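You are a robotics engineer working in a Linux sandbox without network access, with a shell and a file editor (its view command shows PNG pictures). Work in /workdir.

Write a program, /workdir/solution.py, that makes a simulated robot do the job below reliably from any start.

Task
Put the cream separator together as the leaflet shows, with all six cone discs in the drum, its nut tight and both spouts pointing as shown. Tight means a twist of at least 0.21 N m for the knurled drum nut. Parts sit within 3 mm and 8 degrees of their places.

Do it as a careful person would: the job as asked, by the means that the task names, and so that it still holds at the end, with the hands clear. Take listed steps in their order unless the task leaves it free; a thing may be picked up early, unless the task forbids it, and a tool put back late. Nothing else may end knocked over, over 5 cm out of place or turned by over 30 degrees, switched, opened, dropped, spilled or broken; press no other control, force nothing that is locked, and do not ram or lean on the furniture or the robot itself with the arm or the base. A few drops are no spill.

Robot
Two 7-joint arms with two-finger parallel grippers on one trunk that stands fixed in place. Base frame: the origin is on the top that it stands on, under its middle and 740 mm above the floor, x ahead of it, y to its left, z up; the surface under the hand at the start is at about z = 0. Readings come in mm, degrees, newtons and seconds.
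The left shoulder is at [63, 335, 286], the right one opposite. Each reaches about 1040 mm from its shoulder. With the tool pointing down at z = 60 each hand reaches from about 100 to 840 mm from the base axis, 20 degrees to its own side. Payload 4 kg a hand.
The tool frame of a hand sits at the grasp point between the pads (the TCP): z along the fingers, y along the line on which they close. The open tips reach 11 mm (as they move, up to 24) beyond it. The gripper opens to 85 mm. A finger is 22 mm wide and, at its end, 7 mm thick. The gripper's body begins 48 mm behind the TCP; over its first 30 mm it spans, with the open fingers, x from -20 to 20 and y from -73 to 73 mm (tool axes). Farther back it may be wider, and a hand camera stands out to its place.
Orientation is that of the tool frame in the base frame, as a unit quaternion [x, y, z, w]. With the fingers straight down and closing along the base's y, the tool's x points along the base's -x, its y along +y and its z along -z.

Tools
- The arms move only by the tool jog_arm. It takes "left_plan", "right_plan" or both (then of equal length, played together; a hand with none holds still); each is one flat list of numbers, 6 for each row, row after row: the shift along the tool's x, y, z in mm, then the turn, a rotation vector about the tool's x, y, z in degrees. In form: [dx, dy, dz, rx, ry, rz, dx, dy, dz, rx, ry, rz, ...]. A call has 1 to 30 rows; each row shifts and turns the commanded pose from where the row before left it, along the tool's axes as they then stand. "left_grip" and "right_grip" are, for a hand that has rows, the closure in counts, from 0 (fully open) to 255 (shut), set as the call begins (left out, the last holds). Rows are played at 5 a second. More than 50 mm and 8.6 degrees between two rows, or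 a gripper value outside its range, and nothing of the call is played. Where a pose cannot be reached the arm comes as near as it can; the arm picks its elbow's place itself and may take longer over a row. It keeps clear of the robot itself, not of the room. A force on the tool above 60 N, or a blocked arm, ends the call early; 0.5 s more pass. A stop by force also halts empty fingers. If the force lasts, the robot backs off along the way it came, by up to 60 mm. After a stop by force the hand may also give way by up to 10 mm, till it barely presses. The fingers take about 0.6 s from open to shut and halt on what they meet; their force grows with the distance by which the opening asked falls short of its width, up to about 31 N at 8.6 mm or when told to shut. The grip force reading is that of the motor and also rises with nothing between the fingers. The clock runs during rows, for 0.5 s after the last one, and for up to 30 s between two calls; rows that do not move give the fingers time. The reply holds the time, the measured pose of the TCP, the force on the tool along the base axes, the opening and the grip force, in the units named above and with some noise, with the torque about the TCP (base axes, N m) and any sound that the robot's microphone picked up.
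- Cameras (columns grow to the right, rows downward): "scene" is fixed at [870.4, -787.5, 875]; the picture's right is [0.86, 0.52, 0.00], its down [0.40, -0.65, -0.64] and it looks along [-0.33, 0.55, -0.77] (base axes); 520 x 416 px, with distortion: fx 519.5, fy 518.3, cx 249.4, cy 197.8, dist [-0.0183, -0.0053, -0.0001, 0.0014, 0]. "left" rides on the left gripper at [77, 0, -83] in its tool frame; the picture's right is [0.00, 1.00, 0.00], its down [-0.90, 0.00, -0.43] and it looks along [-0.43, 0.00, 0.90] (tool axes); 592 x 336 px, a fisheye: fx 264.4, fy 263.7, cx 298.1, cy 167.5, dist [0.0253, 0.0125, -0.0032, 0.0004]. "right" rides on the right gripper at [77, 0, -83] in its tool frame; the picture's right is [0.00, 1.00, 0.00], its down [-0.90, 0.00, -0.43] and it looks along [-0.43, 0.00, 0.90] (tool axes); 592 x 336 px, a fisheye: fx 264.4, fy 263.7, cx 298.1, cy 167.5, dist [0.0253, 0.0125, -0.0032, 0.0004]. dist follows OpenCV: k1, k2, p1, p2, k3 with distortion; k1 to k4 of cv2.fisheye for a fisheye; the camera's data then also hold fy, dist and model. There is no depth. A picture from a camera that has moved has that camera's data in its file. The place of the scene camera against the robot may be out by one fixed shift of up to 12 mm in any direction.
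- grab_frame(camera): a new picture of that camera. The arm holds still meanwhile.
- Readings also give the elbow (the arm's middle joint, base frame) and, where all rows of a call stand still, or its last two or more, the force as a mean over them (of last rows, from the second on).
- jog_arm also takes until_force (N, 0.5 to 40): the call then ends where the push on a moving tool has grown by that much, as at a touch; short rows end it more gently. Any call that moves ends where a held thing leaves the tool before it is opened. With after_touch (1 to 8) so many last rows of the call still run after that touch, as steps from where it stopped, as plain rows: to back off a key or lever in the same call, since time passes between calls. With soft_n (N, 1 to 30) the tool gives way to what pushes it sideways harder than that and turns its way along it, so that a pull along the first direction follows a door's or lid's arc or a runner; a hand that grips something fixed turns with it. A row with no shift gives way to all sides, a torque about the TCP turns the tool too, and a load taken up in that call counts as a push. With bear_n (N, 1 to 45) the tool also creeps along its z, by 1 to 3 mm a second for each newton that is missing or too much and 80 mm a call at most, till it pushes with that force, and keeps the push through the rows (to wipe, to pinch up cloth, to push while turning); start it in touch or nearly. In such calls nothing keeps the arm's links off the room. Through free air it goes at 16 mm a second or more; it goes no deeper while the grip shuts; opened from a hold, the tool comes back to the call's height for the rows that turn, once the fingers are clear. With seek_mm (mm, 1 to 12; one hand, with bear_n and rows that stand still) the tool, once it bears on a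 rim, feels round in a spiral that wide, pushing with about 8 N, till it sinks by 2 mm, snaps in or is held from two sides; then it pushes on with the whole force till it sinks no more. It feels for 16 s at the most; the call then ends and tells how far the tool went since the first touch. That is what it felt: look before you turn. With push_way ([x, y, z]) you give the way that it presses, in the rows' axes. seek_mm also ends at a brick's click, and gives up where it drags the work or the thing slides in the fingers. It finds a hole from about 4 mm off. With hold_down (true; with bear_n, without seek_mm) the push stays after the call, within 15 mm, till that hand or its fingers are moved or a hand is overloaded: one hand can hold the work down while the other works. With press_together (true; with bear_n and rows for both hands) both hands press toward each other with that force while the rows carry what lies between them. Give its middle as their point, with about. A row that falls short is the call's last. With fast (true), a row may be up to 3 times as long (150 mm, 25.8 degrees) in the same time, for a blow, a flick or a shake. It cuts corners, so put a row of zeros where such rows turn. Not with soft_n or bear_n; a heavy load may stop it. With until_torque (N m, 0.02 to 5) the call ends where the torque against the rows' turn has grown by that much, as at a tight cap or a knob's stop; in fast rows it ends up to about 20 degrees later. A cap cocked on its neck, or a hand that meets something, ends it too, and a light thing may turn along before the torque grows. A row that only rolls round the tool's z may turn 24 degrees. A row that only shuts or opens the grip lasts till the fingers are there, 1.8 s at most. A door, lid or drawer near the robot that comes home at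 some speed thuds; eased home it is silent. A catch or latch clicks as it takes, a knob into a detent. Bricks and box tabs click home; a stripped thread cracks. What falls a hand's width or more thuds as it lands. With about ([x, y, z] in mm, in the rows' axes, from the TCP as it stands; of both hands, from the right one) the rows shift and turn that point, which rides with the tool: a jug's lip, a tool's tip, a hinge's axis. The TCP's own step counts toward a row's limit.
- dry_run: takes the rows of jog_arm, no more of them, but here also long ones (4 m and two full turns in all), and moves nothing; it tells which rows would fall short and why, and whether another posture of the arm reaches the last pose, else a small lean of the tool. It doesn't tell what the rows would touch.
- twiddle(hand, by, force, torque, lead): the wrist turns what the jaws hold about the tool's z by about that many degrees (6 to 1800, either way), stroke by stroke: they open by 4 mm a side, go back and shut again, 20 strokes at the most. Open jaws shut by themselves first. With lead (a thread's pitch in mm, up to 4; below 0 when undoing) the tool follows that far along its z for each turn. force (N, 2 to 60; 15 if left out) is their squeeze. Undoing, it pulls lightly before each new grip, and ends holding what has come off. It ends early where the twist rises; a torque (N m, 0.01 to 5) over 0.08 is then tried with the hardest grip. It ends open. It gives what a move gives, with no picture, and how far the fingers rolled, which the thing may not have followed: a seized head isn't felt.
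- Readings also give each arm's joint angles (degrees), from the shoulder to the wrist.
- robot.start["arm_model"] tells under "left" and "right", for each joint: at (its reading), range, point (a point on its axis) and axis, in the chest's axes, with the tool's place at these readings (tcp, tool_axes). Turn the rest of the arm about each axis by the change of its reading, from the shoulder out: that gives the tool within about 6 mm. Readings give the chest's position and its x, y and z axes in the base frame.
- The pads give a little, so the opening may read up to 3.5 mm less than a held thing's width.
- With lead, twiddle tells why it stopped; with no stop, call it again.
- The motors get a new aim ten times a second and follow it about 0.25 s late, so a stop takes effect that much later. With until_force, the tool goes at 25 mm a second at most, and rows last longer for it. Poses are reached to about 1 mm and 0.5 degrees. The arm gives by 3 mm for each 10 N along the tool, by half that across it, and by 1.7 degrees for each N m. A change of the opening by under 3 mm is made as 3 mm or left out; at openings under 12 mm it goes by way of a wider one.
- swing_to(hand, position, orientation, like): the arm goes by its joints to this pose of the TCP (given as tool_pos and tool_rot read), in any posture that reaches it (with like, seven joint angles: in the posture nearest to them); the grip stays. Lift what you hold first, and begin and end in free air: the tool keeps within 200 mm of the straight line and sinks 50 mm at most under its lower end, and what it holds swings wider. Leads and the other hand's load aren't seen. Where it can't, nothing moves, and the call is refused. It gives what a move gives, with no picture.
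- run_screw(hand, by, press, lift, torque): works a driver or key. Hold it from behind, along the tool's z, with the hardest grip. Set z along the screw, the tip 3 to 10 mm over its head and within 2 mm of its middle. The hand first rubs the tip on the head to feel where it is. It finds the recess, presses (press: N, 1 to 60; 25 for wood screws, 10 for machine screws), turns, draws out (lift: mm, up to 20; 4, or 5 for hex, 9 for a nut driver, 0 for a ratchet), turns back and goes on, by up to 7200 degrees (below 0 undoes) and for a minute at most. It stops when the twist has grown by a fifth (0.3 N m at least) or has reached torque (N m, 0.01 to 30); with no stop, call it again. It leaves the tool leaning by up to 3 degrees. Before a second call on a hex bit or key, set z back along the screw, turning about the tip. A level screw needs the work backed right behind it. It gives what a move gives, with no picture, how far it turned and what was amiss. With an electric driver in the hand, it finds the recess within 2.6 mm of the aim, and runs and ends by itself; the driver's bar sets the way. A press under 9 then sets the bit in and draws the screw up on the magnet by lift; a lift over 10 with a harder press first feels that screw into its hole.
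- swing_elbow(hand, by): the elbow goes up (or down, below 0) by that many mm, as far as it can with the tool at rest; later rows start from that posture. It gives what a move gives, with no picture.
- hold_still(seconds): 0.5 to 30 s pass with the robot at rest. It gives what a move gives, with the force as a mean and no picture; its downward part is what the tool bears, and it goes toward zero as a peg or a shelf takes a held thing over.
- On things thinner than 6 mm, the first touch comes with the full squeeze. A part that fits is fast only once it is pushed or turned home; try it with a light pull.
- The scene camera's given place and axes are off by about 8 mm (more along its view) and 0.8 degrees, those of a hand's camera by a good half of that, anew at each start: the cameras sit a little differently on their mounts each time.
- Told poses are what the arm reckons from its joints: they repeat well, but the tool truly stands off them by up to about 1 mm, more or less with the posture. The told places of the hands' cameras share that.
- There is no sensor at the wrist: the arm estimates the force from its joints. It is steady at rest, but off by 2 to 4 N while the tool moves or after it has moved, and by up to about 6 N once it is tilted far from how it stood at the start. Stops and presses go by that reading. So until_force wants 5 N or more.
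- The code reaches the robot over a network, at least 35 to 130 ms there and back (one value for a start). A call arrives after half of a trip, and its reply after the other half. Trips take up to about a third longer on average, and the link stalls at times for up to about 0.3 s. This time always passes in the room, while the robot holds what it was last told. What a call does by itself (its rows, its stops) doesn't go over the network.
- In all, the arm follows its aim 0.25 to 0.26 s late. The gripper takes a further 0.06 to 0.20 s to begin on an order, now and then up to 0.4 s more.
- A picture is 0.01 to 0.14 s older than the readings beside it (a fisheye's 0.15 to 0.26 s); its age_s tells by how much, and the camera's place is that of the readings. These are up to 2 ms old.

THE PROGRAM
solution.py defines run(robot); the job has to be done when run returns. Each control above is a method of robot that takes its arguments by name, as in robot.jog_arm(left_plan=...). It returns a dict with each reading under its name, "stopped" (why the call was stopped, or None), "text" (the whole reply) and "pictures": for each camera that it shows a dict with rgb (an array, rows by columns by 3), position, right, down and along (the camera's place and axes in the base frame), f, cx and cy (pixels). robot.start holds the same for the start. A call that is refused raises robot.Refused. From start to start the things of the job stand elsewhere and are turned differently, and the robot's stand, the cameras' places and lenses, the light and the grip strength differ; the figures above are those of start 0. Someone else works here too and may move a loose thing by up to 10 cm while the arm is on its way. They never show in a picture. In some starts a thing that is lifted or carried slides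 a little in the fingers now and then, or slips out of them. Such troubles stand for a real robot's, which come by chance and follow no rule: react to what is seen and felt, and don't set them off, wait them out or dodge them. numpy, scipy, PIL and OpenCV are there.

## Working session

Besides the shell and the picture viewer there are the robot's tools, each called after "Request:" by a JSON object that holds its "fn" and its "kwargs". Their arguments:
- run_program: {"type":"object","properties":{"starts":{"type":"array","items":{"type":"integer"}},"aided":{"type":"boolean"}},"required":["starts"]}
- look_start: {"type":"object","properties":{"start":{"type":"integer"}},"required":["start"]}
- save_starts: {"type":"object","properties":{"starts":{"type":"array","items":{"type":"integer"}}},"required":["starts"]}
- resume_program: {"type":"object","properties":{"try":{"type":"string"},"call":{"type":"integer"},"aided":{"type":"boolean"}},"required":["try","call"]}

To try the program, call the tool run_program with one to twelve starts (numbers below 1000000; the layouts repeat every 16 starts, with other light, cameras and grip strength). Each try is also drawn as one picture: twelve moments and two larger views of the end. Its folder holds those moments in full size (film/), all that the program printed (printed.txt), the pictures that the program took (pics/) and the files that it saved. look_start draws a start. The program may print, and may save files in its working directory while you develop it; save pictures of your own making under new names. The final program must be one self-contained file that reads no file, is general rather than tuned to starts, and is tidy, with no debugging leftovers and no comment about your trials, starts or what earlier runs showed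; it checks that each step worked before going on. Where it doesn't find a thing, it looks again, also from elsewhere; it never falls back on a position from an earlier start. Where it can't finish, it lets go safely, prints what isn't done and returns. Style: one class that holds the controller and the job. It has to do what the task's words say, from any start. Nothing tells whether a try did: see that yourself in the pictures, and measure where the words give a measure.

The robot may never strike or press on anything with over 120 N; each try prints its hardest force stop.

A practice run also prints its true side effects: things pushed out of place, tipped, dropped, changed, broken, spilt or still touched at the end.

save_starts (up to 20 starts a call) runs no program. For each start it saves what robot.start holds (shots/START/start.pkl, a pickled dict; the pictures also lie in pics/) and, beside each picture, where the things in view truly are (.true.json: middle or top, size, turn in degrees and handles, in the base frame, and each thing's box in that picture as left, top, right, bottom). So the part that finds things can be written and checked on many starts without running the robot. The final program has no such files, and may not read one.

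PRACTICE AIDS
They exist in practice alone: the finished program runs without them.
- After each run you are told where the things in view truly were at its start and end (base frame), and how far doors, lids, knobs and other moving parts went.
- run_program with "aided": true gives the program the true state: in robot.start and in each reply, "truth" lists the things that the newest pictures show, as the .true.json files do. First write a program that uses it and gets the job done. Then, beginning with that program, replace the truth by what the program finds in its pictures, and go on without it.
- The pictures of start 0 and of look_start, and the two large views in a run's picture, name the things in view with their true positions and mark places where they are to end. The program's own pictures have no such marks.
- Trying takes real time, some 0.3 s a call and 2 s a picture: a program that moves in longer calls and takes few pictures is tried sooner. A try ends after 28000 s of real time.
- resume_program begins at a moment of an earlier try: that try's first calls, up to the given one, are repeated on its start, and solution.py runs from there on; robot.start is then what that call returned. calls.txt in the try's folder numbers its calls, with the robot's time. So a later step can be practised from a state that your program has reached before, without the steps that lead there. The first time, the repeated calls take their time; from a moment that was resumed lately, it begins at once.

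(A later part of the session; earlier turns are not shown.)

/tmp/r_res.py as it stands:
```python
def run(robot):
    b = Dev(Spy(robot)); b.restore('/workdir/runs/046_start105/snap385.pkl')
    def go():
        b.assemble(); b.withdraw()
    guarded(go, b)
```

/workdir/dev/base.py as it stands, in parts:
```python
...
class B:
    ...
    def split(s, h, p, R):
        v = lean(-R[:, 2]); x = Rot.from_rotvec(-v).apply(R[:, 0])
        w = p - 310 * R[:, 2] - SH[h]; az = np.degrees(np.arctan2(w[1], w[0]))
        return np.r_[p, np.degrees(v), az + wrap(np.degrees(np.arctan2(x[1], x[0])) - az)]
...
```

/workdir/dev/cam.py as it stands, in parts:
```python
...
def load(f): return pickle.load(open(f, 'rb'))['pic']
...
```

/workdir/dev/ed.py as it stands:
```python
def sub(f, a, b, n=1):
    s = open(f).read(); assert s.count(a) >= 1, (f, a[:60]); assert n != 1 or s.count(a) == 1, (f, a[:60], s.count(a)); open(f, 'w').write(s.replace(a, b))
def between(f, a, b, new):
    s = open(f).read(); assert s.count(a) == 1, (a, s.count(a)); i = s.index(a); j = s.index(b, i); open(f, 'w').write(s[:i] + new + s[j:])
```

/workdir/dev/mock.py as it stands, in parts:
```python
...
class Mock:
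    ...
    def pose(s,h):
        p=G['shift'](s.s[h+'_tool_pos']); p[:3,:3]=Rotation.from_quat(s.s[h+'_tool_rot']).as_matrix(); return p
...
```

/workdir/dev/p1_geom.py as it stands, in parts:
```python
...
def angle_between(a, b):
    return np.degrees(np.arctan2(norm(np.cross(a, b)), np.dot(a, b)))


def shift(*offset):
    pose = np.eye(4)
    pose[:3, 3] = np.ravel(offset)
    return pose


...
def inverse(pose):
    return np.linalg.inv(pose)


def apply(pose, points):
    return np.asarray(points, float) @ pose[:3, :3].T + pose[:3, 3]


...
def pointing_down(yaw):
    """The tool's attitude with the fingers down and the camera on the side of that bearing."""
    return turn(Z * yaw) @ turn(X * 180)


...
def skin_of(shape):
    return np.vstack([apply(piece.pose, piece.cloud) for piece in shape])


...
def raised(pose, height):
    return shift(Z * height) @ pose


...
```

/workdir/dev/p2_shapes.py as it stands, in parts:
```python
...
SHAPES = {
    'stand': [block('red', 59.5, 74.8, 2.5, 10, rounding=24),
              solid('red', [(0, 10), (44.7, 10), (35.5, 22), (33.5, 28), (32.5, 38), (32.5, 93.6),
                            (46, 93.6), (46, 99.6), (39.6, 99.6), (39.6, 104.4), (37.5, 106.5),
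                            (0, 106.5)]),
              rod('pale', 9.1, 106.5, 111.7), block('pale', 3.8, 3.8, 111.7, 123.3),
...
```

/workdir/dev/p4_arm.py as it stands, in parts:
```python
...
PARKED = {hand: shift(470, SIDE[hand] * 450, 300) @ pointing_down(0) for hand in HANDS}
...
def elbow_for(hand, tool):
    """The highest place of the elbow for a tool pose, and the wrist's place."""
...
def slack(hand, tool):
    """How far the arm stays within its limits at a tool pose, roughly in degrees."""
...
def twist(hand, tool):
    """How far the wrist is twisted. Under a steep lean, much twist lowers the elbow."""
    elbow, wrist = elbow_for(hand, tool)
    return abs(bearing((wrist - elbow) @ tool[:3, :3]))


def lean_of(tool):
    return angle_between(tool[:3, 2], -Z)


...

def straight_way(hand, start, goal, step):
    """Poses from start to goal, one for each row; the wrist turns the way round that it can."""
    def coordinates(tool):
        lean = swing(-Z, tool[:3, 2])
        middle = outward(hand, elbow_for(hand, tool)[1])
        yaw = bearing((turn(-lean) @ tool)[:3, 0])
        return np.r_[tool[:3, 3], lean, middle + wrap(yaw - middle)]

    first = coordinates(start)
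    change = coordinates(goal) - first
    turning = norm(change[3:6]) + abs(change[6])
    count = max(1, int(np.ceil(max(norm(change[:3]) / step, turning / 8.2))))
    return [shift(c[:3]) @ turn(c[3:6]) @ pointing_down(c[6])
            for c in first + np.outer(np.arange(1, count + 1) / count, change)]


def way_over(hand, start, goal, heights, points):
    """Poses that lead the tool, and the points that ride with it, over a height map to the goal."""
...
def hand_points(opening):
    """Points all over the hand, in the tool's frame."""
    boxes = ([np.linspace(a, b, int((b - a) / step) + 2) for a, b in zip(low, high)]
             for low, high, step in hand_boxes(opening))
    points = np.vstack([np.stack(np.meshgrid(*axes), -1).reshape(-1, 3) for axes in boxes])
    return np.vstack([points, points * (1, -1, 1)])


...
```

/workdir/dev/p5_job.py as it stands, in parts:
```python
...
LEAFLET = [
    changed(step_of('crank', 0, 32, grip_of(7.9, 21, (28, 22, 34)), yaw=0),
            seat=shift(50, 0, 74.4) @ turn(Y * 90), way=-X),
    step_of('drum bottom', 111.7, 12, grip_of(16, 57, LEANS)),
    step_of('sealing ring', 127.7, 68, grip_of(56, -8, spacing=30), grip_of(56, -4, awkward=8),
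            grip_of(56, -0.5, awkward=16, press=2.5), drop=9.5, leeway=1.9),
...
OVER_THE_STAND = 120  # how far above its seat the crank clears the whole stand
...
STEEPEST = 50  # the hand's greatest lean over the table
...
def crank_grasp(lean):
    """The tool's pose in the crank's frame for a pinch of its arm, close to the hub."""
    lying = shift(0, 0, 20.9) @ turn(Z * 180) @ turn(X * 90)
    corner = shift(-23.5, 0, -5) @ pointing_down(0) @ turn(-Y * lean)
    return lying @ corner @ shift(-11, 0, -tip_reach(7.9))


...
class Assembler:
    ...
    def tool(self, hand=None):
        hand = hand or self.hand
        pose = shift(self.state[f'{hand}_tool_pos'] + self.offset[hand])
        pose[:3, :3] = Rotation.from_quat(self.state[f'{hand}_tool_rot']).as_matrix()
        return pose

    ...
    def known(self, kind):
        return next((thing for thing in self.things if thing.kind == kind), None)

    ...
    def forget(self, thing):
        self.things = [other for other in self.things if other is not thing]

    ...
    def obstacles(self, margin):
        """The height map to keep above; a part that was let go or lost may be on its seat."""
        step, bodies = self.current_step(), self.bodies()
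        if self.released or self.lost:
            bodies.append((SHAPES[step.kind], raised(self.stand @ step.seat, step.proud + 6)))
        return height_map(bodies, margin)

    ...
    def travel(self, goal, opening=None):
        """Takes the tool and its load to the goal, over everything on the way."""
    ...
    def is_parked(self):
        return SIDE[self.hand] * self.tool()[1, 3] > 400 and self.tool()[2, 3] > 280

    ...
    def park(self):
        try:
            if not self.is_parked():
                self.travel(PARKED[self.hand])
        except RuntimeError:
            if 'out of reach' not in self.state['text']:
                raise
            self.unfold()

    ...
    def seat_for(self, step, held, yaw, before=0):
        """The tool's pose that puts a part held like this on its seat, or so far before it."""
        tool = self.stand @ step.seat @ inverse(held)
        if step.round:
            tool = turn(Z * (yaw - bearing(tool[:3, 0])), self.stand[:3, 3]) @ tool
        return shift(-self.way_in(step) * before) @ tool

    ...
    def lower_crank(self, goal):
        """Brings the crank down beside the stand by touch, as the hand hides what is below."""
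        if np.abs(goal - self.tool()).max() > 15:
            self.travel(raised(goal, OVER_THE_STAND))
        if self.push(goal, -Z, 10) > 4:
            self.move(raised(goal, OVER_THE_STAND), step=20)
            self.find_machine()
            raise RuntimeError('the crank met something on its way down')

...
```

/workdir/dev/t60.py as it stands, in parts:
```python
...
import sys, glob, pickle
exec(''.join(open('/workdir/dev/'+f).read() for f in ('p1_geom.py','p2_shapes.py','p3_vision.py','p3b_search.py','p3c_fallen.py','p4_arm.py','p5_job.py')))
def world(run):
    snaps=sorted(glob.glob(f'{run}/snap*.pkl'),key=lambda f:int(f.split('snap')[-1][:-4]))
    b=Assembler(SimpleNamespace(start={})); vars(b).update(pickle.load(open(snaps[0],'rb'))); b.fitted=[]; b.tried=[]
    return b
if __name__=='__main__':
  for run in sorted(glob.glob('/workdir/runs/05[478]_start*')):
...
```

View /workdir/runs/063_start217/film.png

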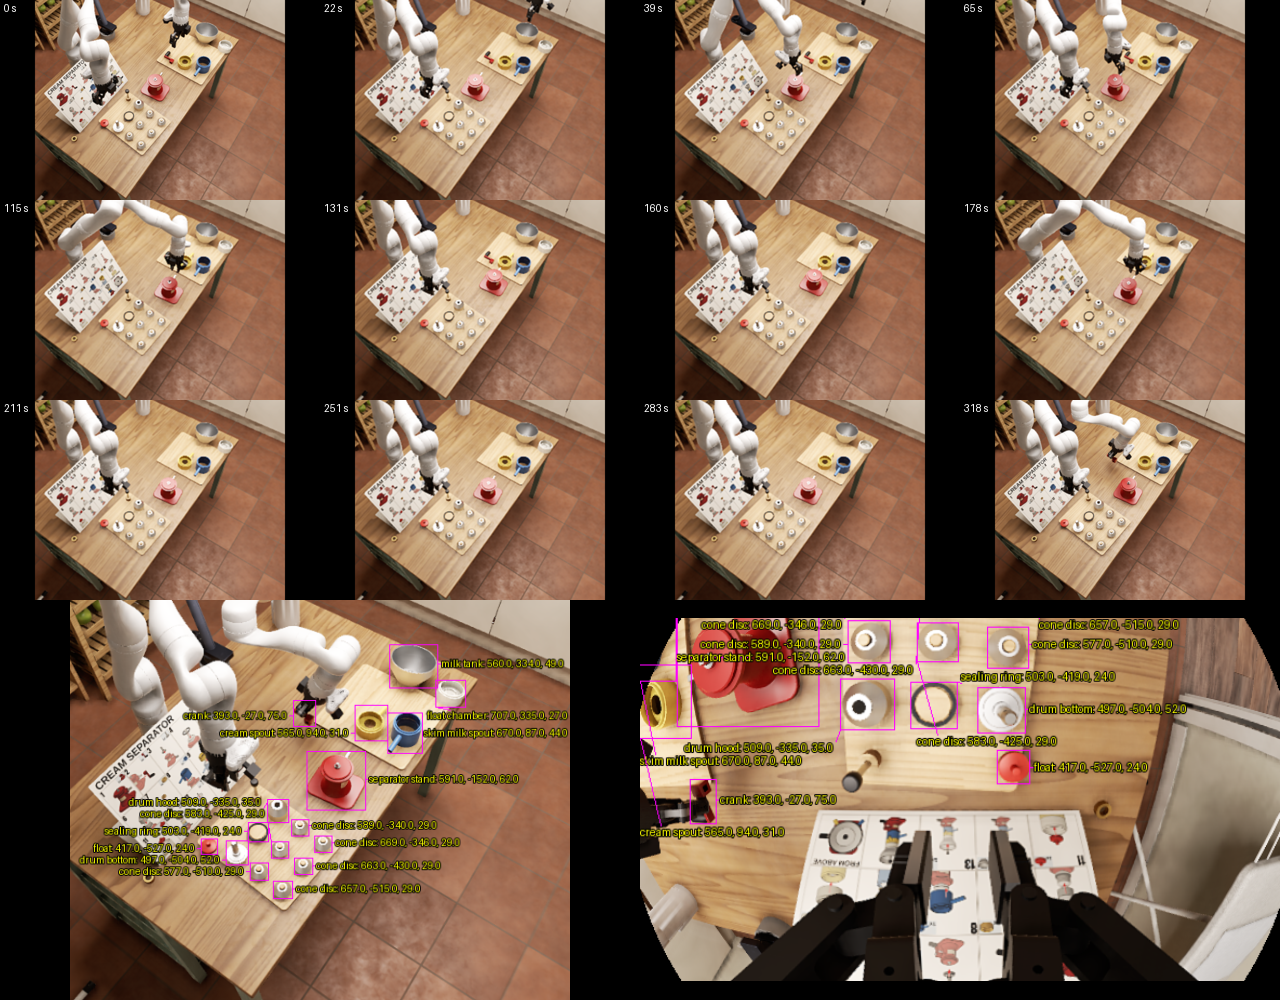

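```bash
cd /workdir/runs; for r in 063_start*; do echo $r; grep -h "trouble l\|unfold l\|unfolded l\|refused" $r/log.txt | sed 's/  */ /g' | tail -n +3 | head -7 | cut -c1-170; done; grep -n "swing_to" 063_start217/calls.txt | head -5 | cut -c1-400; sed -n 1,60p ../dev/x_debug.py
```

```text
063_start212
 trouble l pos [472.3, 449.4, 300.0] open 8.1 30.1 q [-52, 26, -56, 85, -157, -79, 175] elb -25 n 71
 unfold l pos [472.3, 449.4, 300.0] open 8.1 30.1 q [-52, 26, -56, 85, -157, -79, 175] elb -25 n 71
 unfolded l pos [472.3, 449.4, 300.0] open 8.1 30.1 q [-52, 26, -56, 85, -157, -79, 175] elb -25 n 72
 trouble l pos [472.2, 449.4, 300.0] open 8.1 29.9 q [-53, 26, -56, 85, -157, -79, 175] elb -25 n 83
 unfold l pos [472.2, 449.4, 300.0] open 8.1 29.9 q [-53, 26, -56, 85, -157, -79, 175] elb -25 n 83
 unfolded l pos [472.2, 449.4, 300.0] open 8.1 29.9 q [-53, 26, -56, 85, -157, -79, 175] elb -25 n 84
063_start215
 trouble l pos [469.1, 450.5, 298.9] open 8.0 30.0 q [-37, 19, -29, 87, 9, 75, 7] elb -7 n 56
 trouble l pos [469.0, 450.6, 298.9] open 8.0 30.1 q [-37, 19, -29, 87, 9, 75, 7] elb -7 n 67
063_start216
063_start217
 trouble l pos [485.3, -69.8, 59.5] open 8.0 34.6 q [92, 63, 33, 104, 79, 32, -158] elb -31 n 55
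 trouble l pos [467.8, 450.2, 301.4] open 8.0 34.8 q [3, 17, 27, 88, 171, -75, -155] elb -4 n 69
 unfold l pos [467.8, 450.2, 301.4] open 8.0 34.8 q [3, 17, 27, 88, 171, -75, -155] elb -4 n 69
 unfolded l pos [467.8, 450.2, 301.4] open 8.0 34.8 q [3, 17, 27, 88, 171, -75, -155] elb -4 n 70
 trouble l pos [549.6, 0.2, 191.0] open 8.0 34.5 q [102, 77, 93, 111, 99, -32, -174] elb -246 n 71
 unfold l pos [468.7, 450.7, 302.4] open 8.0 34.8 q [6, 17, 31, 88, 170, -76, -154] elb -5 n 73
 unfolded l pos [468.7, 450.7, 302.4] open 8.0 34.8 q [6, 17, 31, 88, 170, -76, -154] elb -5 n 74
063_start221
 trouble l pos [468.6, 449.4, 300.8] open 8.1 40.4 q [-37, 19, -29, 87, 10, 76, 7] elb -6 n 57
 trouble l pos [468.6, 449.3, 300.7] open 8.1 40.1 q [-37, 19, -29, 87, 10, 76, 7] elb -6 n 68
063_start222
 unfold l pos [610.2, 419.9, 300.2] open 85.0 0.0 q [-19, 37, -22, 57, 13, 87, 0] elb -9 n 24
 unfolded l pos [469.9, 450.2, 300.6] open 85.0 0.0 q [-33, 18, -23, 86, 7, 76, 9] elb -5 n 25
 unfold l pos [610.8, 419.2, 298.8] open 85.0 0.0 q [-20, 37, -24, 57, 14, 87, 0] elb -9 n 47
 unfolded l pos [469.7, 449.8, 300.0] open 85.0 0.1 q [-34, 18, -25, 87, 8, 75, 8] elb -5 n 48
 trouble l pos [470.2, 450.7, 300.0] open 85.0 0.1 q [-8, 17, 11, 87, -3, 75, 19] elb -1 n 89
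063_start223
 trouble l pos [470.8, 450.8, 300.1] open 8.1 41.0 q [-53, 26, -56, 86, -157, -79, 175] elb -24 n 56
 unfold l pos [470.8, 450.8, 300.1] open 8.1 41.0 q [-53, 26, -56, 86, -157, -79, 175] elb -24 n 56
 unfolded l pos [470.8, 450.8, 300.1] open 8.1 41.0 q [-53, 26, -56, 86, -157, -79, 175] elb -24 n 57
 trouble l pos [470.8, 450.8, 300.1] open 8.1 40.4 q [-53, 26, -56, 86, -157, -79, 175] elb -24 n 69
 unfold l pos [470.8, 450.8, 300.1] open 8.1 40.4 q [-53, 26, -56, 86, -157, -79, 175] elb -24 n 69
 unfolded l pos [470.8, 450.8, 300.1] open 8.1 40.4 q [-53, 26, -56, 86, -157, -79, 175] elb -24 n 70
063_start224
 trouble l pos [468.7, 449.6, 299.8] open 8.1 20.8 q [-33, 18, -23, 87, 7, 76, 9] elb -5 n 60
 trouble l pos [468.8, 449.5, 299.8] open 8.1 20.8 q [-33, 18, -23, 87, 7, 76, 9] elb -5 n 70
 trouble l pos [468.8, 449.5, 299.8] open 8.1 21.5 q [-33, 18, -23, 87, 7, 76, 9] elb -5 n 82
063_start225
 trouble l pos [470.1, 449.2, 299.8] open 8.0 39.1 q [7, 18, 33, 88, -10, 76, 26] elb -5 n 72
 trouble l pos [470.1, 449.1, 299.8] open 8.0 39.6 q [7, 18, 33, 88, -10, 76, 26] elb -5 n 84
063_start226
 trouble l pos [468.4, 448.8, 302.3] open 8.0 31.8 q [-29, 17, -18, 87, 5, 75, 11] elb -3 n 53
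 trouble l pos [468.4, 448.8, 302.3] open 8.0 31.7 q [-29, 17, -18, 87, 5, 75, 11] elb -3 n 64
1:1 9.0 s swing_to
2:2 16.5 s swing_to

import pickle, time as _time, traceback, sys
np.set_printoptions(suppress=True, linewidth=200, precision=2)
def fmt(p): return f'{p[:3,3].round(1)} z{(p[:3,2][:2]*57.3).round(1)} yaw {bearing(p[:3,0]):.1f}'
class Spy:
    """counts calls, logs the unusual lines of replies"""
    def __init__(s, robot, n=0): s.r, s.n, s.start, s.Refused = robot, n, robot.start, robot.Refused; s.truth = {}; s.last = robot.start
    def __getattr__(s, name):
        def call(**kw):
            try: L = getattr(s.r, name)(**kw)
            finally: s.n += 1
            s.last = L
            extra = [l for l in L['text'].split('\n') if l and not l.startswith(('left_', 'right_', 'chest', 'time', 'truth', 'hardest', 'stops so')) and 'joints allow' not in l]
            if extra and name != 'grab_frame': print(f'   ![{s.n}]', ' | '.join(extra).replace('the force on the tool changed by as much as was asked; the commanded pose now lies on the row\'s line, as far along as the tool got', 'touch')[:420])
            return L
        return call
_best_fit = best_fit
def best_fit(views, kind, *a):
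    p, sc = _best_fit(views, kind, *a); print(f'  fit {kind} {sc:.2f}', fmt(p)); return p, sc
_fit_anyhow = fit_anyhow
def fit_anyhow(views, kind, place, extent, *a):
    p, sc = _fit_anyhow(views, kind, place, extent, *a); print(f'  anyhow e{extent} {sc:.2f}', middle_of(kind, p).round(), f'tilt {tilt_of(p):.0f}', flush=True); return p, sc
class Dev(Assembler):
    tag = ''
    def look(s):
        v = super().look(); L = s.robot.last; hand = s.hand
        s.pname = f'p{s.robot.n:04d}_{hand[0]}_{s.tag}'.replace(' ', '_')
        pickle.dump(dict(pic=L['pictures'][hand], hand=hand, truth=L.get('truth'), read={k: x for k, x in s.state.items() if k not in ('pictures', 'truth')}, world=s.world()), open(s.pname + '.pkl', 'wb'))
        return v
    def world(s): return {k: x for k, x in vars(s).items() if k not in ('robot', 'state', 'view', 'fitted')} | {'count': len(s.fitted)}
    def snap(s, name):
        pickle.dump(s.world(), open(f'snap{s.robot.n}.pkl', 'wb')); print(f'== snap {s.robot.n} t={s.state["time"]} cpu={_time.process_time():.0f} {name}', flush=True)
    def restore(s, f):
        vars(s).update(pickle.load(open(f, 'rb'))); s.tried = []; s.lost = getattr(s, 'lost', None); [vars(t).setdefault('fallen', False) for t in s.things]; s.fitted = LEAFLET[:s.count]; s.robot.n = int(f.split('snap')[-1][:-4])
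    def show(s, tag=''):
        L = s.state; h = s.hand
        print(f'  {tag} {h[0]} pos', L[h + '_tool_pos'], 'open', L[h + '_opening'], L[h + '_finger_force'], 'q', [int(x) for x in L[h + '_joint angles']], 'elb', round(L[h + '_elbow'][2] - elbow_for(h, s.tool(h))[0][2]), 'n', s.robot.n)
    def tru(s, name, near=None):
        T = [t for t in s.robot.last.get('truth') or [] if name in t['name'] and (name != 'float' or t['name'] == name)]
        if near is not None: T = sorted(T, key=lambda t: np.linalg.norm(np.array(t['centre']) - near))[:1]
        return [f"T{t['centre']} y{t['yaw']} t{t['tilt']} z{t['foot_top_z']}" for t in T]
    def calibrate_hand(s, known):
        r = super().calibrate_hand(known); d = inverse(MOUNT) @ s.mount[s.hand]; print(f'  cal {s.hand} {r:.2f} offset', s.offset[s.hand], d[:3, 3], rotation_vector(d), fmt(s.stand), s.tru('stand')); return r
    def survey(s): s.tag = 'survey'; super().survey(); s.snap('survey')
    def plan(s, step, thing):
        p = super().plan(step, thing); print(*((f'  plan {p.hand} merit {p.merit:.1f} wide {p.wide:.0f} grip {p.grip.width}/{p.grip.tips} lean {lean_of(p.grasp):.0f}', fmt(thing.pose @ p.grasp)) if p else ['  NO PLAN'])); return p
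    def locate(s, thing):
        try: r = super().locate(thing); print(f'  moved {r:.1f}', end=''); return r
        finally: print('  loc', s.pname, s.tru(thing.kind, thing.pose[:3, 3]))
    def pick(s, step): super().pick(step); s.show('picked')
    def unfold(s): s.show('unfold'); super().unfold(); s.show('unfolded')
    def sight_load(s, view, sw):
        a = s.load.held; r = super().sight_load(view, sw); d = s.load.held @ inverse(a)
        print(f'  held {r:.2f} d', (s.load.held - a)[:3, 3].round(1), rotation_vector(d).round(1), 'open', s.opening(), s.pname, s.tru(s.load.kind, s.tool()[:3, 3]), (view.tool @ s.load.held)[:3, 3].round(1)); return r
    def sight_machine(s, view, others):
        b = s.stand; r = super().sight_machine(view, others); print(f'  stand {r:.2f} d', (s.stand - b)[:3, 3].round(1), 'drift', s.drift()[:2].round(1), f'yaw {bearing(s.stand[:3,0]):.1f}', s.tru('stand')); return r
    def push(s, goal, way, force):
        r = super().push(goal, way, force); print(f'  push short {r:.1f} off', (s.tool() - goal)[:3, 3].round(1), 'F', s.state[s.hand + '_force'], 'n', s.robot.n); return r
    def lift_ring(s, step):
        o = s.opening()
```

```bash
cd /workdir/runs; for r in 057_start* 058_start* 054_start*; do grep -h "unfold [lr]" $r/log.txt | sed 's/  */ /g' | tail -n +3 | cut -c1-170 | sed "s/^/$r/"; done; python3 - <<'E'
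import pickle
d=pickle.load(open('/workdir/shots/0/start.pkl','rb')) 
print(d['arm_model']['left'])
E
```

```text
057_start178 unfold r pos [470.5, -450.0, 300.5] open 42.0 0.0 q [-50, 24, -51, 86, 19, 78, -2] elb -19 n 267
057_start181 unfold l pos [469.8, 449.7, 300.5] open 19.2 0.1 q [-53, 26, -57, 86, -157, -79, 175] elb -25 n 293
058_start184 unfold r pos [469.9, -449.3, 301.4] open 19.2 0.0 q [17, 20, 48, 88, -15, 77, 32] elb -11 n 49
058_start186 unfold l pos [469.2, 448.2, 300.2] open 19.2 0.1 q [-53, 26, -57, 86, -157, -79, 175] elb -24 n 54
058_start187 unfold r pos [470.9, -450.8, 300.0] open 40.9 0.0 q [-47, 22, -45, 86, 16, 77, 1] elb -14 n 300
054_start155 unfold r pos [469.8, -450.1, 300.1] open 41.1 0.0 q [-47, 22, -45, 86, 16, 77, 0] elb -15 n 275
{'at': [28.62, 39.49, -11.0, 50.5, 6.93, 90.57, 142.92], 'range': [[-175.0, 175.0], [-126.0, 126.0], [-175.0, 175.0], [2.0, 145.0], [-175.0, 175.0], [-117.0, 117.0], [-175.0, 175.0]], 'point': [[60.0, 330.0, -128.3], [62.6, 334.7, 0.0], [183.1, 276.2, 162.4], [296.7, 207.1, 325.5], [459.1, 76.4, 328.3], [543.5, 12.3, 329.2], [543.2, 12.2, 161.8]], 'axis': [[0.0, 0.0, -1.0], [0.479, 0.8778, 0.0], [0.5582, -0.3046, 0.7718], [0.5995, 0.7911, -0.1214], [0.7977, -0.603, 0.0093], [0.6031, 0.7977, -0.0006], [-0.0009, -0.0001, -1.0]], 'slides': [False, False, False, False, False, False, False], 'tcp': [543.1, 12.2, 19.7], 'tool_axes': [[-1.0, 0.0002, 0.0009], [0.0002, 1.0, -0.0001], [-0.0009, -0.0001, -1.0]]}
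```

```bash
cd /workdir/dev; export OMP_NUM_THREADS=1 OPENBLAS_NUM_THREADS=1; cat > t70.py <<'E'
exec(open('t60.py').read().split("if __name__")[0])
def bend(hand,tool):
    e,w=elbow_for(hand,tool); return angle_between((w-e)@tool[:3,:3],Z)
def rep(name,way): print('  ',name,'bend',[round(bend('left',p)) for p in way],'slack',round(min(slack('left',p) for p in way)),'twist',round(max(twist('left',p) for p in way)))
for run in ('063_start217','063_start212','063_start215','057_start172'):
    b=world('/workdir/runs/'+run); step=LEAFLET[0]; crank=b.known('crank'); b.forget(crank)
    held=inverse(crank_grasp(28)); seat=raised(b.seat_for(step,held,0,47),5); top=raised(seat,120)
    H=b.obstacles(16); pts=np.vstack([hand_points(8),apply(held,skin_of(SHAPES['crank'])[::5])])
    print(run,seat[:3,3].round(),seat[:3,2].round(2),seat[:3,0].round(2))
    rep('pick->top',way_over('left',raised(crank.pose@inverse(held),32),top,H,pts))
    rep('seat->park',way_over('left',seat,PARKED['left'],H,pts))
    rep('top->park',way_over('left',top,PARKED['left'],H,pts))
    up=shift(*seat[:2,3],300)@pointing_down(0)
    rep('seat->up',way_over('left',seat,up,H,pts)); rep('up->park',way_over('left',up,PARKED['left'],H,pts)); rep('up->top',way_over('left',up,top,H,pts))
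E
python3 t70.py
```

```text
063_start217 [483. -70.  58.] [ 0.88  0.09 -0.47] [0.47 0.05 0.88]
   pick->top bend [76, 68, 60, 53, 47, 43, 40, 40, 43, 47, 53, 60] slack 21 twist 143
   seat->park bend [59, 54, 49, 43, 37, 31, 25, 22, 24, 30, 39, 48, 57, 66, 75] slack 10 twist 156
   top->park bend [54, 49, 43, 37, 33, 31, 32, 37, 43, 51, 59, 67, 75] slack 19 twist 140
   seat->up bend [59, 52, 47, 44, 45, 49, 57, 67, 78, 90] slack 21 twist 154
   up->park bend [86, 83, 81, 79, 77, 76, 75, 75, 75, 75, 75, 75] slack 27 twist 41
   up->top bend [80, 71, 63, 56, 52, 50, 51, 54, 60] slack 21 twist 143
063_start212 [497.  32.  58.] [ 0.88  0.   -0.47] [0.47 0.   0.88]
   pick->top bend [67, 59, 51, 43, 36, 30, 26, 26, 30, 37, 46, 55] slack 14 twist 162
   seat->park bend [59, 53, 45, 37, 22, 13, 16, 27, 40, 52, 64, 75] slack 1 twist 173
   top->park bend [46, 36, 26, 20, 23, 32, 43, 54, 65, 75] slack 8 twist 155
   seat->up bend [60, 49, 38, 30, 32, 42, 55, 69, 83] slack 18 twist 175
   up->park bend [81, 79, 78, 77, 76, 75, 75, 75, 75, 75] slack 32 twist 31
   up->top bend [71, 59, 49, 40, 36, 37, 45, 55] slack 24 twist 162
063_start215 [472.  22.  58.] [ 0.85  0.23 -0.47] [0.45 0.12 0.88]
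   pick->top bend [69, 62, 56, 50, 45, 41, 39, 39, 41, 45, 50, 56, 62] slack 18 twist 151
   seat->park bend [61, 56, 50, 43, 35, 29, 25, 27, 34, 44, 54, 65, 75] slack 13 twist 164
   top->park bend [56, 49, 43, 37, 34, 35, 40, 47, 56, 66, 75] slack 22 twist 145
   seat->up bend [62, 55, 49, 45, 43, 45, 49, 55, 63, 72, 82] slack 18 twist 163
   up->park bend [80, 78, 77, 76, 75, 75, 75, 75, 75, 75] slack 33 twist 33
   up->top bend [74, 67, 61, 56, 52, 51, 51, 53, 57, 62] slack 18 twist 151
057_start172 [514. 134.  58.] [ 0.88 -0.07 -0.47] [ 0.47 -0.04  0.88]
   pick->top bend [74, 66, 56, 47, 39, 30, 21, 13, 13, 21, 33, 46, 61, 59] slack -7 twist 179
   seat->park bend [72, 61, 47, 32, 13, 6, 22, 37, 50, 63, 75] slack -8 twist 179
   top->park bend [43, 26, 10, 12, 26, 40, 52, 64, 75] slack -2 twist 169
   seat->up bend [74, 57, 42, 25, 17, 24, 38, 52, 66, 80] slack -7 twist 178
   up->park bend [79, 77, 76, 76, 75, 75, 75, 75] slack 34 twist 20
   up->top bend [68, 57, 45, 33, 24, 21, 28, 42, 61, 59] slack -7 twist 179
```

```bash
cd /workdir/dev; export OMP_NUM_THREADS=1 OPENBLAS_NUM_THREADS=1
python3 - <<'E'
from ed import *
sub('p4_arm.py','''def straight_way(''','''def upright(tool):
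    """A pose above a hand that lies level: parking by way of it, the wrist does not flip over."""
    return shift(*tool[:2, 3], max(tool[2, 3], 300)) @ pointing_down(0)


def straight_way(''')
sub('p5_job.py','''            if not self.is_parked():
                self.travel(PARKED[self.hand])
''','''            if self.load and lean_of(self.tool()) > STEEPEST + 5:
                self.travel(upright(self.tool()))
            if not self.is_parked():
                self.travel(PARKED[self.hand])
''')
sub('p5_job.py','''        if np.abs(goal - self.tool()).max() > 15:
            self.travel(raised(goal, OVER_THE_STAND))
''','''        if self.is_parked():
            self.travel(upright(goal))
        if np.abs(goal - self.tool()).max() > 15:
            self.travel(raised(goal, OVER_THE_STAND))
''')
E
cat res.sh r_res.py; sed -n 60,120p x_debug.py; ls ../runs/063_start217/snap* ../runs/063_start212/snap*; grep -n "" ../runs/063_start222/log.txt | sed -n 1,60p | sed 's/  */ /g' | cut -c1-200
```

```text
#!/bin/bash
# res.sh RUN SNAP : build a resume program
cd /workdir/dev; sed "s#SNAP#/workdir/runs/$1/snap$2.pkl#" r_res.py > /tmp/r_res.py; ./build.sh x_debug.py /tmp/r_res.py
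def run(robot):
    b = Dev(Spy(robot)); b.restore('SNAP')
    def go():
        b.assemble(); b.withdraw()
    guarded(go, b)
        o = s.opening()
        try: super().lift_ring(step)
        finally: print('  ring', o, s.opening(), s.pname, s.tru('ring'))
    def sight_seated(s, step, height=0):
        r = super().sight_seated(step, height); seat = s.stand @ step.seat
        print(f'  check {LAST[0]:.2f}', fmt(inverse(seat) @ r), f'misfit {misfit(step, inverse(s.stand) @ r):.1f}', 'abs', (r[:2, 3] - s.axis[:2]).round(1), s.pname, s.tru(step.kind, seat[:3, 3] + 8 * Z)); return r
    def meeting(s, *a):
        p = super().meeting(*a)
        if s.load: print(*((f'  meeting {p.hand} merit {p.merit:.1f} wide {p.wide:.0f} grip {p.grip.width} lean {lean_of(p.grasp):.0f} tilts {lean_of(p.pose @ inverse(a[3])):.0f} {lean_of(p.pose @ p.grasp):.0f}',) if p else ['  NO MEETING']))
        return p
    def sight_offered(s, thing, views):
        a = thing.pose; s.show('offered')
        with s.other_hand(): s.show('taker')
        r = super().sight_offered(thing, views); print(f'  offered {r:.2f} d', (thing.pose - a)[:3, 3].round(1), rotation_vector(thing.pose @ inverse(a)).round(1), s.pname, s.tru(thing.kind, a[:3, 3]), middle_of(thing.kind, thing.pose).round(1)); return r
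    def hand_over(s, plan): super().hand_over(plan); s.show('handed')
    def examine(s, *a):
        p, sc = super().examine(*a); print(f'  examined {sc:.2f}', s.pname); return p, sc
    def drag(s, thing): print('  DRAG', len(list(s.ways_to_drag(thing)))); super().drag(thing); s.show('dragged')
    def set_fingers(s, o):
        super().set_fingers(o)
        if o == 0 and s.tag != 'drum nut': print('  shut', s.opening())
    def set_down(s, step, for_good=False): print('  SET DOWN'); super().set_down(step, for_good)
    def place_for_load(s, step, for_good):
        p = super().place_for_load(step, for_good); print('  place', fmt(p), f'tilt {tilt_of(p):.0f} tool', fmt(p @ inverse(s.load.held))); return p
    def hunt(s, step, place):
        print('  HUNT', place.round()); p = super().hunt(step, place); print('  found', fmt(p), f'tilt {tilt_of(p):.0f}', s.tru(step.kind, p[:3, 3])); return p
    def fit(s, step):
        s.tag = step.kind; print('--', len(s.fitted), step.kind); super().fit(step); s.snap(step.kind)
    def recover(s, attempt):
        s.show('trouble'); print('   ', s.tru(s.tag, s.tool()[:3, 3])); s.snap('trouble'); super().recover(attempt)
LAST = [0]; _refine = refine
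def refine(*a):
    r = _refine(*a); LAST[0] = r[1]; return r
def guarded(f, b):
    out = sys.stdout; sys.stdout = open('log.txt', 'w'); msg = 'finished'
    try: f()
    except Exception as e: traceback.print_exc(file=sys.stdout); msg = repr(e)[:200]; b.snap('error')
    sys.stdout.close(); sys.stdout = out
    print(len(b.fitted), 'fitted;', msg, '; t', b.state['time'], [l.strip().split(': ')[-1][4:50] for l in open('log.txt') if l.startswith(('Trying', 'Giving'))])
../runs/063_start212/snap109.pkl
../runs/063_start212/snap44.pkl
../runs/063_start212/snap56.pkl
../runs/063_start212/snap71.pkl
../runs/063_start212/snap83.pkl
../runs/063_start212/snap92.pkl
../runs/063_start217/snap103.pkl
../runs/063_start217/snap107.pkl
../runs/063_start217/snap111.pkl
../runs/063_start217/snap116.pkl
../runs/063_start217/snap120.pkl
../runs/063_start217/snap34.pkl
../runs/063_start217/snap44.pkl
../runs/063_start217/snap55.pkl
../runs/063_start217/snap69.pkl
../runs/063_start217/snap71.pkl
../runs/063_start217/snap75.pkl
../runs/063_start217/snap79.pkl
../runs/063_start217/snap83.pkl
../runs/063_start217/snap87.pkl
../runs/063_start217/snap91.pkl
../runs/063_start217/snap95.pkl
../runs/063_start217/snap99.pkl
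1: unfold r pos [460.0, -412.9, 356.1] open 85.0 0.1 q [31, 18, 61, 83, -16, 87, -150] elb -13 n 0
2: unfolded r pos [469.9, -449.9, 299.9] open 85.0 0.0 q [0, 17, 21, 88, -6, 76, 22] elb -2 n 1
3: unfold l pos [460.0, 8.0, 366.4] open 85.0 0.0 q [33, 28, -10, 57, 5, 93, 138] elb -1 n 1
4: unfolded l pos [469.8, 449.6, 300.2] open 85.0 0.0 q [-32, 18, -22, 86, 7, 76, 9] elb -5 n 2
5: fit stand 0.62 [ 520.2 -137.9 -0.1] z[-0. -0.] yaw 95.7
6:Trying again: the stand is not where it was.
7: trouble r pos [471.3, -449.9, 299.1] open 85.0 0.0 q [-3, 17, 18, 87, -5, 75, 21] elb -2 n 23
8: []
9:== snap 23 t=49.5 cpu=5 trouble
10: unfold r pos [471.3, -449.9, 299.1] open 85.0 0.0 q [-3, 17, 18, 87, -5, 75, 21] elb -2 n 23
11: unfolded r pos [470.7, -450.2, 300.6] open 85.0 0.1 q [-3, 17, 18, 87, -5, 75, 22] elb -2 n 24
12: unfold l pos [610.2, 419.9, 300.2] open 85.0 0.0 q [-19, 37, -22, 57, 13, 87, 0] elb -9 n 24
13: unfolded l pos [469.9, 450.2, 300.6] open 85.0 0.0 q [-33, 18, -23, 86, 7, 76, 9] elb -5 n 25
14: fit stand 0.53 [486.5 -63.5 -0. ] z[-0. 0.] yaw 96.0
15: fit stand 0.24 [ 382.9 -509.5 0. ] z[ 0. -0.] yaw 100.5
16: fit stand 0.21 [ 381.6 -283.8 0. ] z[-0. 0.] yaw -94.8
17: fit stand 0.24 [ 387.5 -351.7 -0. ] z[-0. -0.] yaw -98.6
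18: fit stand 0.23 [ 363.8 -355.9 0. ] z[0. 0.] yaw -86.4
19: fit stand 0.28 [ 290.9 -357.2 -0. ] z[-0. 0.] yaw 177.0
20: fit stand 0.21 [ 361.6 -517.3 -0. ] z[0. 0.] yaw -95.5
21: fit stand 0.27 [ 288.4 -524.2 -0. ] z[0. 0.] yaw 178.4
22:Trying again: the stand is not where it was.
23: trouble r pos [471.3, -450.4, 299.4] open 85.0 0.0 q [-7, 17, 13, 87, -3, 75, 20] elb -2 n 46
24: []
25:== snap 46 t=85.9 cpu=10 trouble
26: unfold r pos [471.3, -450.4, 299.4] open 85.0 0.0 q [-7, 17, 13, 87, -3, 75, 20] elb -2 n 46
27: unfolded r pos [470.6, -449.7, 299.8] open 85.0 0.2 q [-1, 17, 20, 88, -6, 75, 22] elb -2 n 47
28: unfold l pos [610.8, 419.2, 298.8] open 85.0 0.0 q [-20, 37, -24, 57, 14, 87, 0] elb -9 n 47
29: unfolded l pos [469.7, 449.8, 300.0] open 85.0 0.1 q [-34, 18, -25, 87, 8, 75, 8] elb -5 n 48
30: fit stand 0.59 [486.3 -60.7 -0. ] z[-0. 0.] yaw 93.9
31: fit stand 0.23 [ 380.8 -505.5 0. ] z[ 0. -0.] yaw 99.0
32: fit stand 0.22 [ 375. -338. -0.] z[-0. 0.] yaw 90.9
33: fit stand 0.22 [ 378.6 -279.7 0. ] z[0. 0.] yaw -95.2
34: fit stand 0.21 [ 379.8 -416.8 -0. ] z[-0. -0.] yaw -86.7
35: fit stand 0.22 [ 357.6 -506.9 0. ] z[-0. 0.] yaw 92.2
36: fit stand 0.23 [ 357.5 -211.2 -0. ] z[0. 0.] yaw -70.2
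37: fit stand 0.28 [ 288.4 -352.3 -0. ] z[-0. 0.] yaw 176.7
38: cal right 0.63 offset [ 0. -0. -0.1] [-3.83 3.74 3.48] [-0.25 0.01 0.03] [483.3 -60.4 0. ] z[-0. -0.] yaw 94.0 []
39: cal left 0.58 offset [-1.07 -0.28 -0.27] [ 2.26 -2.89 13.31] [-0.5 -0.17 -0.2 ] [483.3 -60.4 0. ] z[-0. -0.] yaw 93.7 []
40: fit full rack 0.76 [ 541.8 -350.3 -0.4] z[ 0. -0.] yaw -0.5
41: fit tray 0.59 [547. 187.2 -0.4] z[-0. 0.] yaw -6.6
42: fit tray 0.31 [581.6 360.8 -0.1] z[-0. 0.] yaw -0.2
43: fit tray 0.40 [582.4 -70.7 -0. ] z[-0. 0.] yaw -0.2
44: fit tray 0.43 [ 581.2 -319.7 -0. ] z[-0. 0.] yaw -0.1
45: fit tray 0.40 [ 581.3 -381.3 -0. ] z[0. 0.] yaw -0.2
46: fit tray 0.35 [ 581.5 -560.7 0. ] z[ 0. -0.] yaw 0.1
47: fit tray 0.39 [ 535.6 -380.9 -0. ] z[0. 0.] yaw -0.5
48: fit tray 0.35 [ 510.8 -380.4 0. ] z[0. 0.] yaw -1.0
49: fit leaflet 0.21 [ 647.3 -340.4 0.1] z[-0. 0.] yaw 1.6
50: fit leaflet 0.77 [ 337. -384.2 -0. ] z[ 0. -0.] yaw -1.6
51: fit skim milk spout 0.79 [646.8 135.1 9.6] z[0. 0.] yaw -96.4
52: fit cream spout 0.72 [538. 107.4 9.5] z[-0. -0.] yaw 84.5
53: fit milk tank 0.78 [445.6 352.8 8.4] z[ 0.5 12.5] yaw 89.9
54: fit float chamber 0.75 [626.2 319.6 10.1] z[ 0. -0.] yaw 0.0
55: fit crank 0.66 [458.6 71.2 20.2] z[ 6.4 56.9] yaw 173.6
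56: fit float 0.82 [ 437.4 -548.9 -0. ] z[-0. -0.] yaw -0.0
57: fit drum hood 0.83 [655.7 -55.2 0. ] z[-0. -0.] yaw -0.0
58: fit drum bottom 0.75 [ 626. -533.9 -0. ] z[0. 0.] yaw -135.0
59: fit drum nut 0.68 [ 383.4 -324.7 9.6] z[-0. 0.] yaw -180.0
60:== snap 76 t=137.2 cpu=57 survey
```

```bash
cd /workdir/dev; export OMP_NUM_THREADS=1 OPENBLAS_NUM_THREADS=1; ls ../runs/063_start222/p00[0-6]*; cat p3_vision.py; cat t64.py
```

```text
../runs/063_start222/p0004_l_survey.pkl
../runs/063_start222/p0006_l_survey.pkl
../runs/063_start222/p0008_l_survey.pkl
../runs/063_start222/p0010_r_survey.pkl
../runs/063_start222/p0012_r_survey.pkl
../runs/063_start222/p0014_r_survey.pkl
../runs/063_start222/p0016_r_survey.pkl
../runs/063_start222/p0018_r_survey.pkl
../runs/063_start222/p0020_r_survey.pkl
../runs/063_start222/p0022_r_survey.pkl
../runs/063_start222/p0027_l_survey.pkl
../runs/063_start222/p0029_l_survey.pkl
../runs/063_start222/p0031_l_survey.pkl
../runs/063_start222/p0033_r_survey.pkl
../runs/063_start222/p0035_r_survey.pkl
../runs/063_start222/p0037_r_survey.pkl
../runs/063_start222/p0039_r_survey.pkl
../runs/063_start222/p0041_r_survey.pkl
../runs/063_start222/p0043_r_survey.pkl
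../runs/063_start222/p0045_r_survey.pkl
../runs/063_start222/p0050_l_survey.pkl
../runs/063_start222/p0052_l_survey.pkl
../runs/063_start222/p0054_l_survey.pkl
../runs/063_start222/p0056_r_survey.pkl
../runs/063_start222/p0058_r_survey.pkl
../runs/063_start222/p0060_r_survey.pkl
../runs/063_start222/p0062_r_survey.pkl
../runs/063_start222/p0064_r_survey.pkl
../runs/063_start222/p0066_r_survey.pkl
../runs/063_start222/p0068_r_survey.pkl


# ---------------------------------------------------------------------------------- pictures

def project(view, points):
    """The pixels of points in the picture of a hand's fisheye camera."""
    local = apply(inverse(view.pose), points)
    radius = norm(local[..., :2]) + 1e-9
    angle = np.arctan2(radius, local[..., 2])
    scale = angle * np.polyval([*view.distortion[::-1], 1], np.minimum(angle, 1.5) ** 2) / radius
    return local[..., :2] * scale[..., None] * view.focal + view.centre


def in_picture(view, pixels, margin=3):
    rows, columns = view.image.shape[:2]
    x, y = pixels[..., 0], pixels[..., 1]
    within = (x >= margin) & (y >= margin) & (x < columns - margin) & (y < rows - margin)
    return within & (norm(pixels - view.centre) < 290 - margin)


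def sample(image, pixels):
    """The image's values at an array of pixels with two leading dimensions."""
    return cv2.remap(image, pixels.astype(np.float32), None, cv2.INTER_LINEAR,
                     borderMode=cv2.BORDER_REPLICATE)


def edge_strength(view, pixels, normals):
    """How clear an edge runs across the normals at these pixels: its contrast and 0 to 1."""
    gx, gy = (sample(gradient, pixels) for gradient in view.gradients)
    nx, ny = normals.T.astype(np.float32)[:, :, None, None]
    across = norm(gx * nx + gy * ny)
    excess = np.maximum(across - norm(gx * ny - gy * nx), 0) ** 2
    return across, excess / (excess + 6 ** 2)


def traced(view, shape, pose, others=()):
    """The visible outline: its points, their pixels, and the outline's normals in the picture."""
    points, directions = outline(shape, pose, view.pose[:3, 3], [*others, *view.hand_bodies])
    pixels = project(view, points)
    tangents = project(view, points + directions * 0.5) - pixels
    keep = in_picture(view, pixels)
    return points[keep], pixels[keep], unit(tangents[keep])[:, ::-1] * (1, -1)


def edges_near(view, shape, pose, reach, others=()):
    """For each outline point, the edges within reach pixels to either side of it."""
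    points, pixels, normals = traced(view, shape, pose, others)
    if not len(points):
        return None
    steps = np.arange(-reach - 0.5, reach + 0.6, 0.5)
    contrast, strength = edge_strength(view, pixels[:, None] + steps[:, None] * normals[:, None],
                                       normals)
    left, middle, right = contrast[:, :-2], contrast[:, 1:-1], contrast[:, 2:]
    peak = (middle > left) & (middle >= right)
    curvature = np.maximum(2 * middle - left - right, 1e-6)
    offsets = steps[1:-1] + peak * 0.25 * (right - left) / curvature
    moved = project(view, points[:, None] + 0.1 * np.eye(3)) - pixels[:, None]
    return SimpleNamespace(points=points, offsets=offsets, strength=strength[:, 1:-1] * peak,
                           slope=10 * (moved * normals[:, None]).sum(2))


def motion_rows(edges, frame):
    """How each point's offset follows a small shift along a frame's axes and a turn about them."""
    turning = np.radians(np.cross(edges.points - frame[:3, 3], edges.slope))
    return np.hstack([edges.slope @ frame[:3, :3], turning @ frame[:3, :3]])


def motion(step):
    return shift(step[:3]) @ turn(step[3:6])


def align(rows, edges, reach, spread, wanted):
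    """The step that lays the outline on its edges, drawn toward wanted within spread."""
    offsets = np.vstack([e.offsets for e in edges])
    strength = np.vstack([e.strength for e in edges])
    prior = np.diag(1 / np.square(spread))
    step = np.zeros(rows.shape[1])
    for width in np.geomspace(max(reach / 2, 0.7), 0.7, 8):
        miss = offsets - (rows @ step)[:, None]
        weights = strength * np.exp(-0.5 * (miss / width) ** 2)
        total = weights.sum(1)
        aim = (weights * offsets).sum(1) / (total + 1e-9)
        weighted = rows.T * total / (total + 0.3) / (2 + width) ** 2
        step = np.linalg.solve(weighted @ rows + prior, weighted @ aim + prior @ wanted)
    support = (strength * np.exp(-0.5 * (offsets - (rows @ step)[:, None]) ** 2 / 0.8 ** 2)).max(1)
    return step, support


def refine(views, shape, pose, spread, others=(), reaches=(5, 3, 2), frame=None):
    """The pose that fits the views best, and the share of its outline that lies on edges.

    spread tells how far it is likely to be off: along the frame's x, y, z and about them.
    """
    frame = shift(apply(pose, shape[0].middle)) if frame is None else frame
    within, moved, score = inverse(frame) @ pose, np.zeros(6), 0.0
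    for reach in reaches:
        edges = [e for e in (edges_near(v, shape, pose, reach, others) for v in views) if e]
        if sum(len(e.points) for e in edges) < 15:
            return pose, 0.0
        rows = np.vstack([motion_rows(e, frame @ shift(moved[:3])) for e in edges])
        step, support = align(rows, edges, reach, spread, -moved)
        moved += step
        pose, score = frame @ motion(moved) @ within, support.mean()
    return pose, score


def slide(views, shape, pose, offsets, others=()):
    """How well the outline lies on edges when it is shifted by each of the offsets."""
    total, count = np.zeros(len(offsets)), 0
    for view in views:
        points, _, normals = traced(view, shape, pose, others)
        every = max(1, len(points) // 120)
        points, normals = points[::every], normals[::every]
        if len(points):
            pixels = project(view, points[:, None] + offsets)
            total += (edge_strength(view, pixels, normals)[1] * in_picture(view, pixels)).sum(0)
            count += len(points)
    return total / max(count, 30)


CAMERA_PITCH = 25.5
MOUNT = shift(77, 0, -83) @ turn(-Y * CAMERA_PITCH) @ turn(Z * 90)


def placed(view, tool, mount):
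    """The view, taken by a camera that is so mounted on a tool at this pose."""
    hand_bodies = fingers(tool, view.opening) + fingers(tool, view.opening, KNUCKLE)
    return changed(view, tool=tool, pose=tool @ mount, hand_bodies=hand_bodies)


def make_view(picture, hand, opening):
    image = cv2.GaussianBlur(picture['rgb'].astype(np.float32), (0, 0), 0.7)
    return SimpleNamespace(
        image=image, hand=hand, opening=opening,
        wood=np.median(tones(image[60:190:4, 120:470:4]), axis=(0, 1)),
        gradients=[cv2.Sobel(image, -1, dx, 1 - dx, scale=1 / 8) for dx in (1, 0)],
        focal=np.array([picture['f'], picture['fy']]), distortion=np.array(picture['dist']),
        centre=np.array([picture['cx'], picture['cy']]))


def told_pose(picture):
    pose = shift(picture['position'])
    axes = np.array([picture['right'], picture['down'], picture['along']]).T
    pose[:3, :3] = Rotation.from_matrix(axes).as_matrix()
    return pose


def without_hand(view):
    return changed(view, hand_bodies=[])


def mount_from_pads(views):
    """The hand camera's mount, roughly: the finger pads are at known places in the tool."""
    offsets = grid((9, 0.75), (9, 0.75), (20, 2))
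    scores = sum(slide([without_hand(view)], *pad, offsets @ view.pose[:3, :3].T)
                 for view in views for pad in fingers(view.tool, view.opening))
    return MOUNT @ shift(-offsets[scores.argmax()])


def calibrate(views, stand, mount):
    """The hand camera's mount and the stand's pose, from views at several wrist angles."""
    spread = (3, 3, 6, 0.35, 0.35, 0.2, 20, 20, 3, 0.03, 0.03, 10)
    for reach in (5, 3, 2, 2):
        rows, edges = [], []
        for view in views:
            view.pose = view.tool @ mount
            sights = [(without_hand(view), *pad, 0) for pad in fingers(view.tool, view.opening)]
            for source, shape, pose, loose in [*sights, (view, SHAPES['stand'], stand, 1)]:
                found = edges_near(source, shape, pose, reach)
                if found:
                    edges.append(found)
                    rows.append(np.hstack([-motion_rows(found, view.pose),
                                           loose * motion_rows(found, stand)]))
        off = inverse(mount) @ MOUNT
        wanted = np.r_[off[:3, 3], rotation_vector(off), 0, 0, -stand[2, 3], 0, 0, 0]
        step, _ = align(np.vstack(rows), edges, reach, spread, wanted)
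        mount, stand = mount @ motion(step[:6]), stand @ motion(step[6:])
    return mount, stand
import sys; a=sys.argv[1:]; sys.argv=sys.argv[:1]
exec(open('pv.py').read().split("if __name__")[0])
ims=[]
for x in a:
    run,n=x.split(':'); v,b=pload(find(run,n)); B,c=belief(v,b)
    ims.append(draw(v,[],crop=(230,90,490,290),s=2.4)); ims.append(draw(v,B,cols=c,crop=(230,90,490,290),s=2.4))
pack(ims,'/workdir/v/a.png')
```

```bash
cd /workdir/dev; export OMP_NUM_THREADS=1 OPENBLAS_NUM_THREADS=1; cat pv.py; python3 pv.py 063_start222 18 20 22 41 43 45
```

```text
"""pv.py run n1 n2 ...: saved pictures with the program's belief at that time (before the fit)"""
import sys, glob, pickle, os
exec(''.join(open('/workdir/dev/'+f).read() for f in ('p1_geom.py','p2_shapes.py','p3_vision.py','p3b_search.py','p3c_fallen.py','p4_arm.py','p5_job.py','x_debug.py')))
from prof import pack
def pload(f, mounts=None):
    d=pickle.load(open(f,'rb')); b=Dev.__new__(Dev); vars(b).update(d['world']); h=d['hand']; b.state=d['read']; b.fitted=LEAFLET[:b.count]
    tool=told_pose(d['pic'])@inverse(MOUNT); vars(b).setdefault('offset',dict.fromkeys(HANDS,np.zeros(3))); tool[:3,3]=d['read'][h+'_tool_pos']+b.offset[h]
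    v=placed(make_view(d['pic'],h,d['read'][h+'_opening']),tool,(mounts or b.mount)[h]); v.rgb=d['pic']['rgb']; v.name=os.path.basename(f)[:-4]; v.hand=h; v.truth=d['truth']
    return v,b
def draw(v,bodies,crop=(148,20,448,320),s=2.1,cols=None):
    im=cv2.resize(v.rgb[crop[1]:crop[3],crop[0]:crop[2]],None,fx=s,fy=s,interpolation=cv2.INTER_CUBIC)
    for i,(sh,p) in enumerate(bodies):
        px=traced(v,sh,p,[b for j,b in enumerate(bodies) if j!=i and b[0][0].size<150])[1]
        for u in ((px-crop[:2]+0.5)*s-0.5): cv2.circle(im,tuple(np.round(u*8).astype(int)),7,(cols[i] if cols else (0,255,0)),-1,cv2.LINE_AA,3)
    cv2.putText(im,v.name,(2,14),0,0.5,(0,0,255),2); return im
def belief(v,b):
    B=b.bodies(); c=[(0,255,0)]*len(B)
    if b.load: B.append((SHAPES[b.load.kind],v.tool@b.load.held)); c.append((0,255,255))
    return B,c
def find(run,n): return glob.glob(f'/workdir/runs/{run}/p{int(n):04d}_*.pkl')[0]
def survey_of(run):
    """the first tour's views with calibrated mounts, and the world after the survey"""
    snaps=sorted(glob.glob(f'/workdir/runs/{run}/snap*.pkl'),key=lambda f:int(f.split('snap')[-1][:-4]))
    b=Assembler(SimpleNamespace(start={})); vars(b).update(pickle.load(open(snaps[0],'rb'))); b.fitted=[]
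    return [pload(f,b.mount)[0] for f in sorted(glob.glob(f'/workdir/runs/{run}/p*.pkl'))[:7]],b
if __name__=='__main__':
    run=sys.argv[1]; ims=[]; full='full' in sys.argv; raw='raw' in sys.argv
    for a in sys.argv[2:]:
        if a in('full','raw'): continue
        if ':' in a: run,a=a.split(':')
        v,b=pload(find(run,a)); B,c=belief(v,b)
        ims.append(draw(v,[] if raw else B,cols=c,**(dict(crop=(0,0,592,336),s=1.06) if full else {})))
    pack(ims,'/workdir/v/a.png')
```

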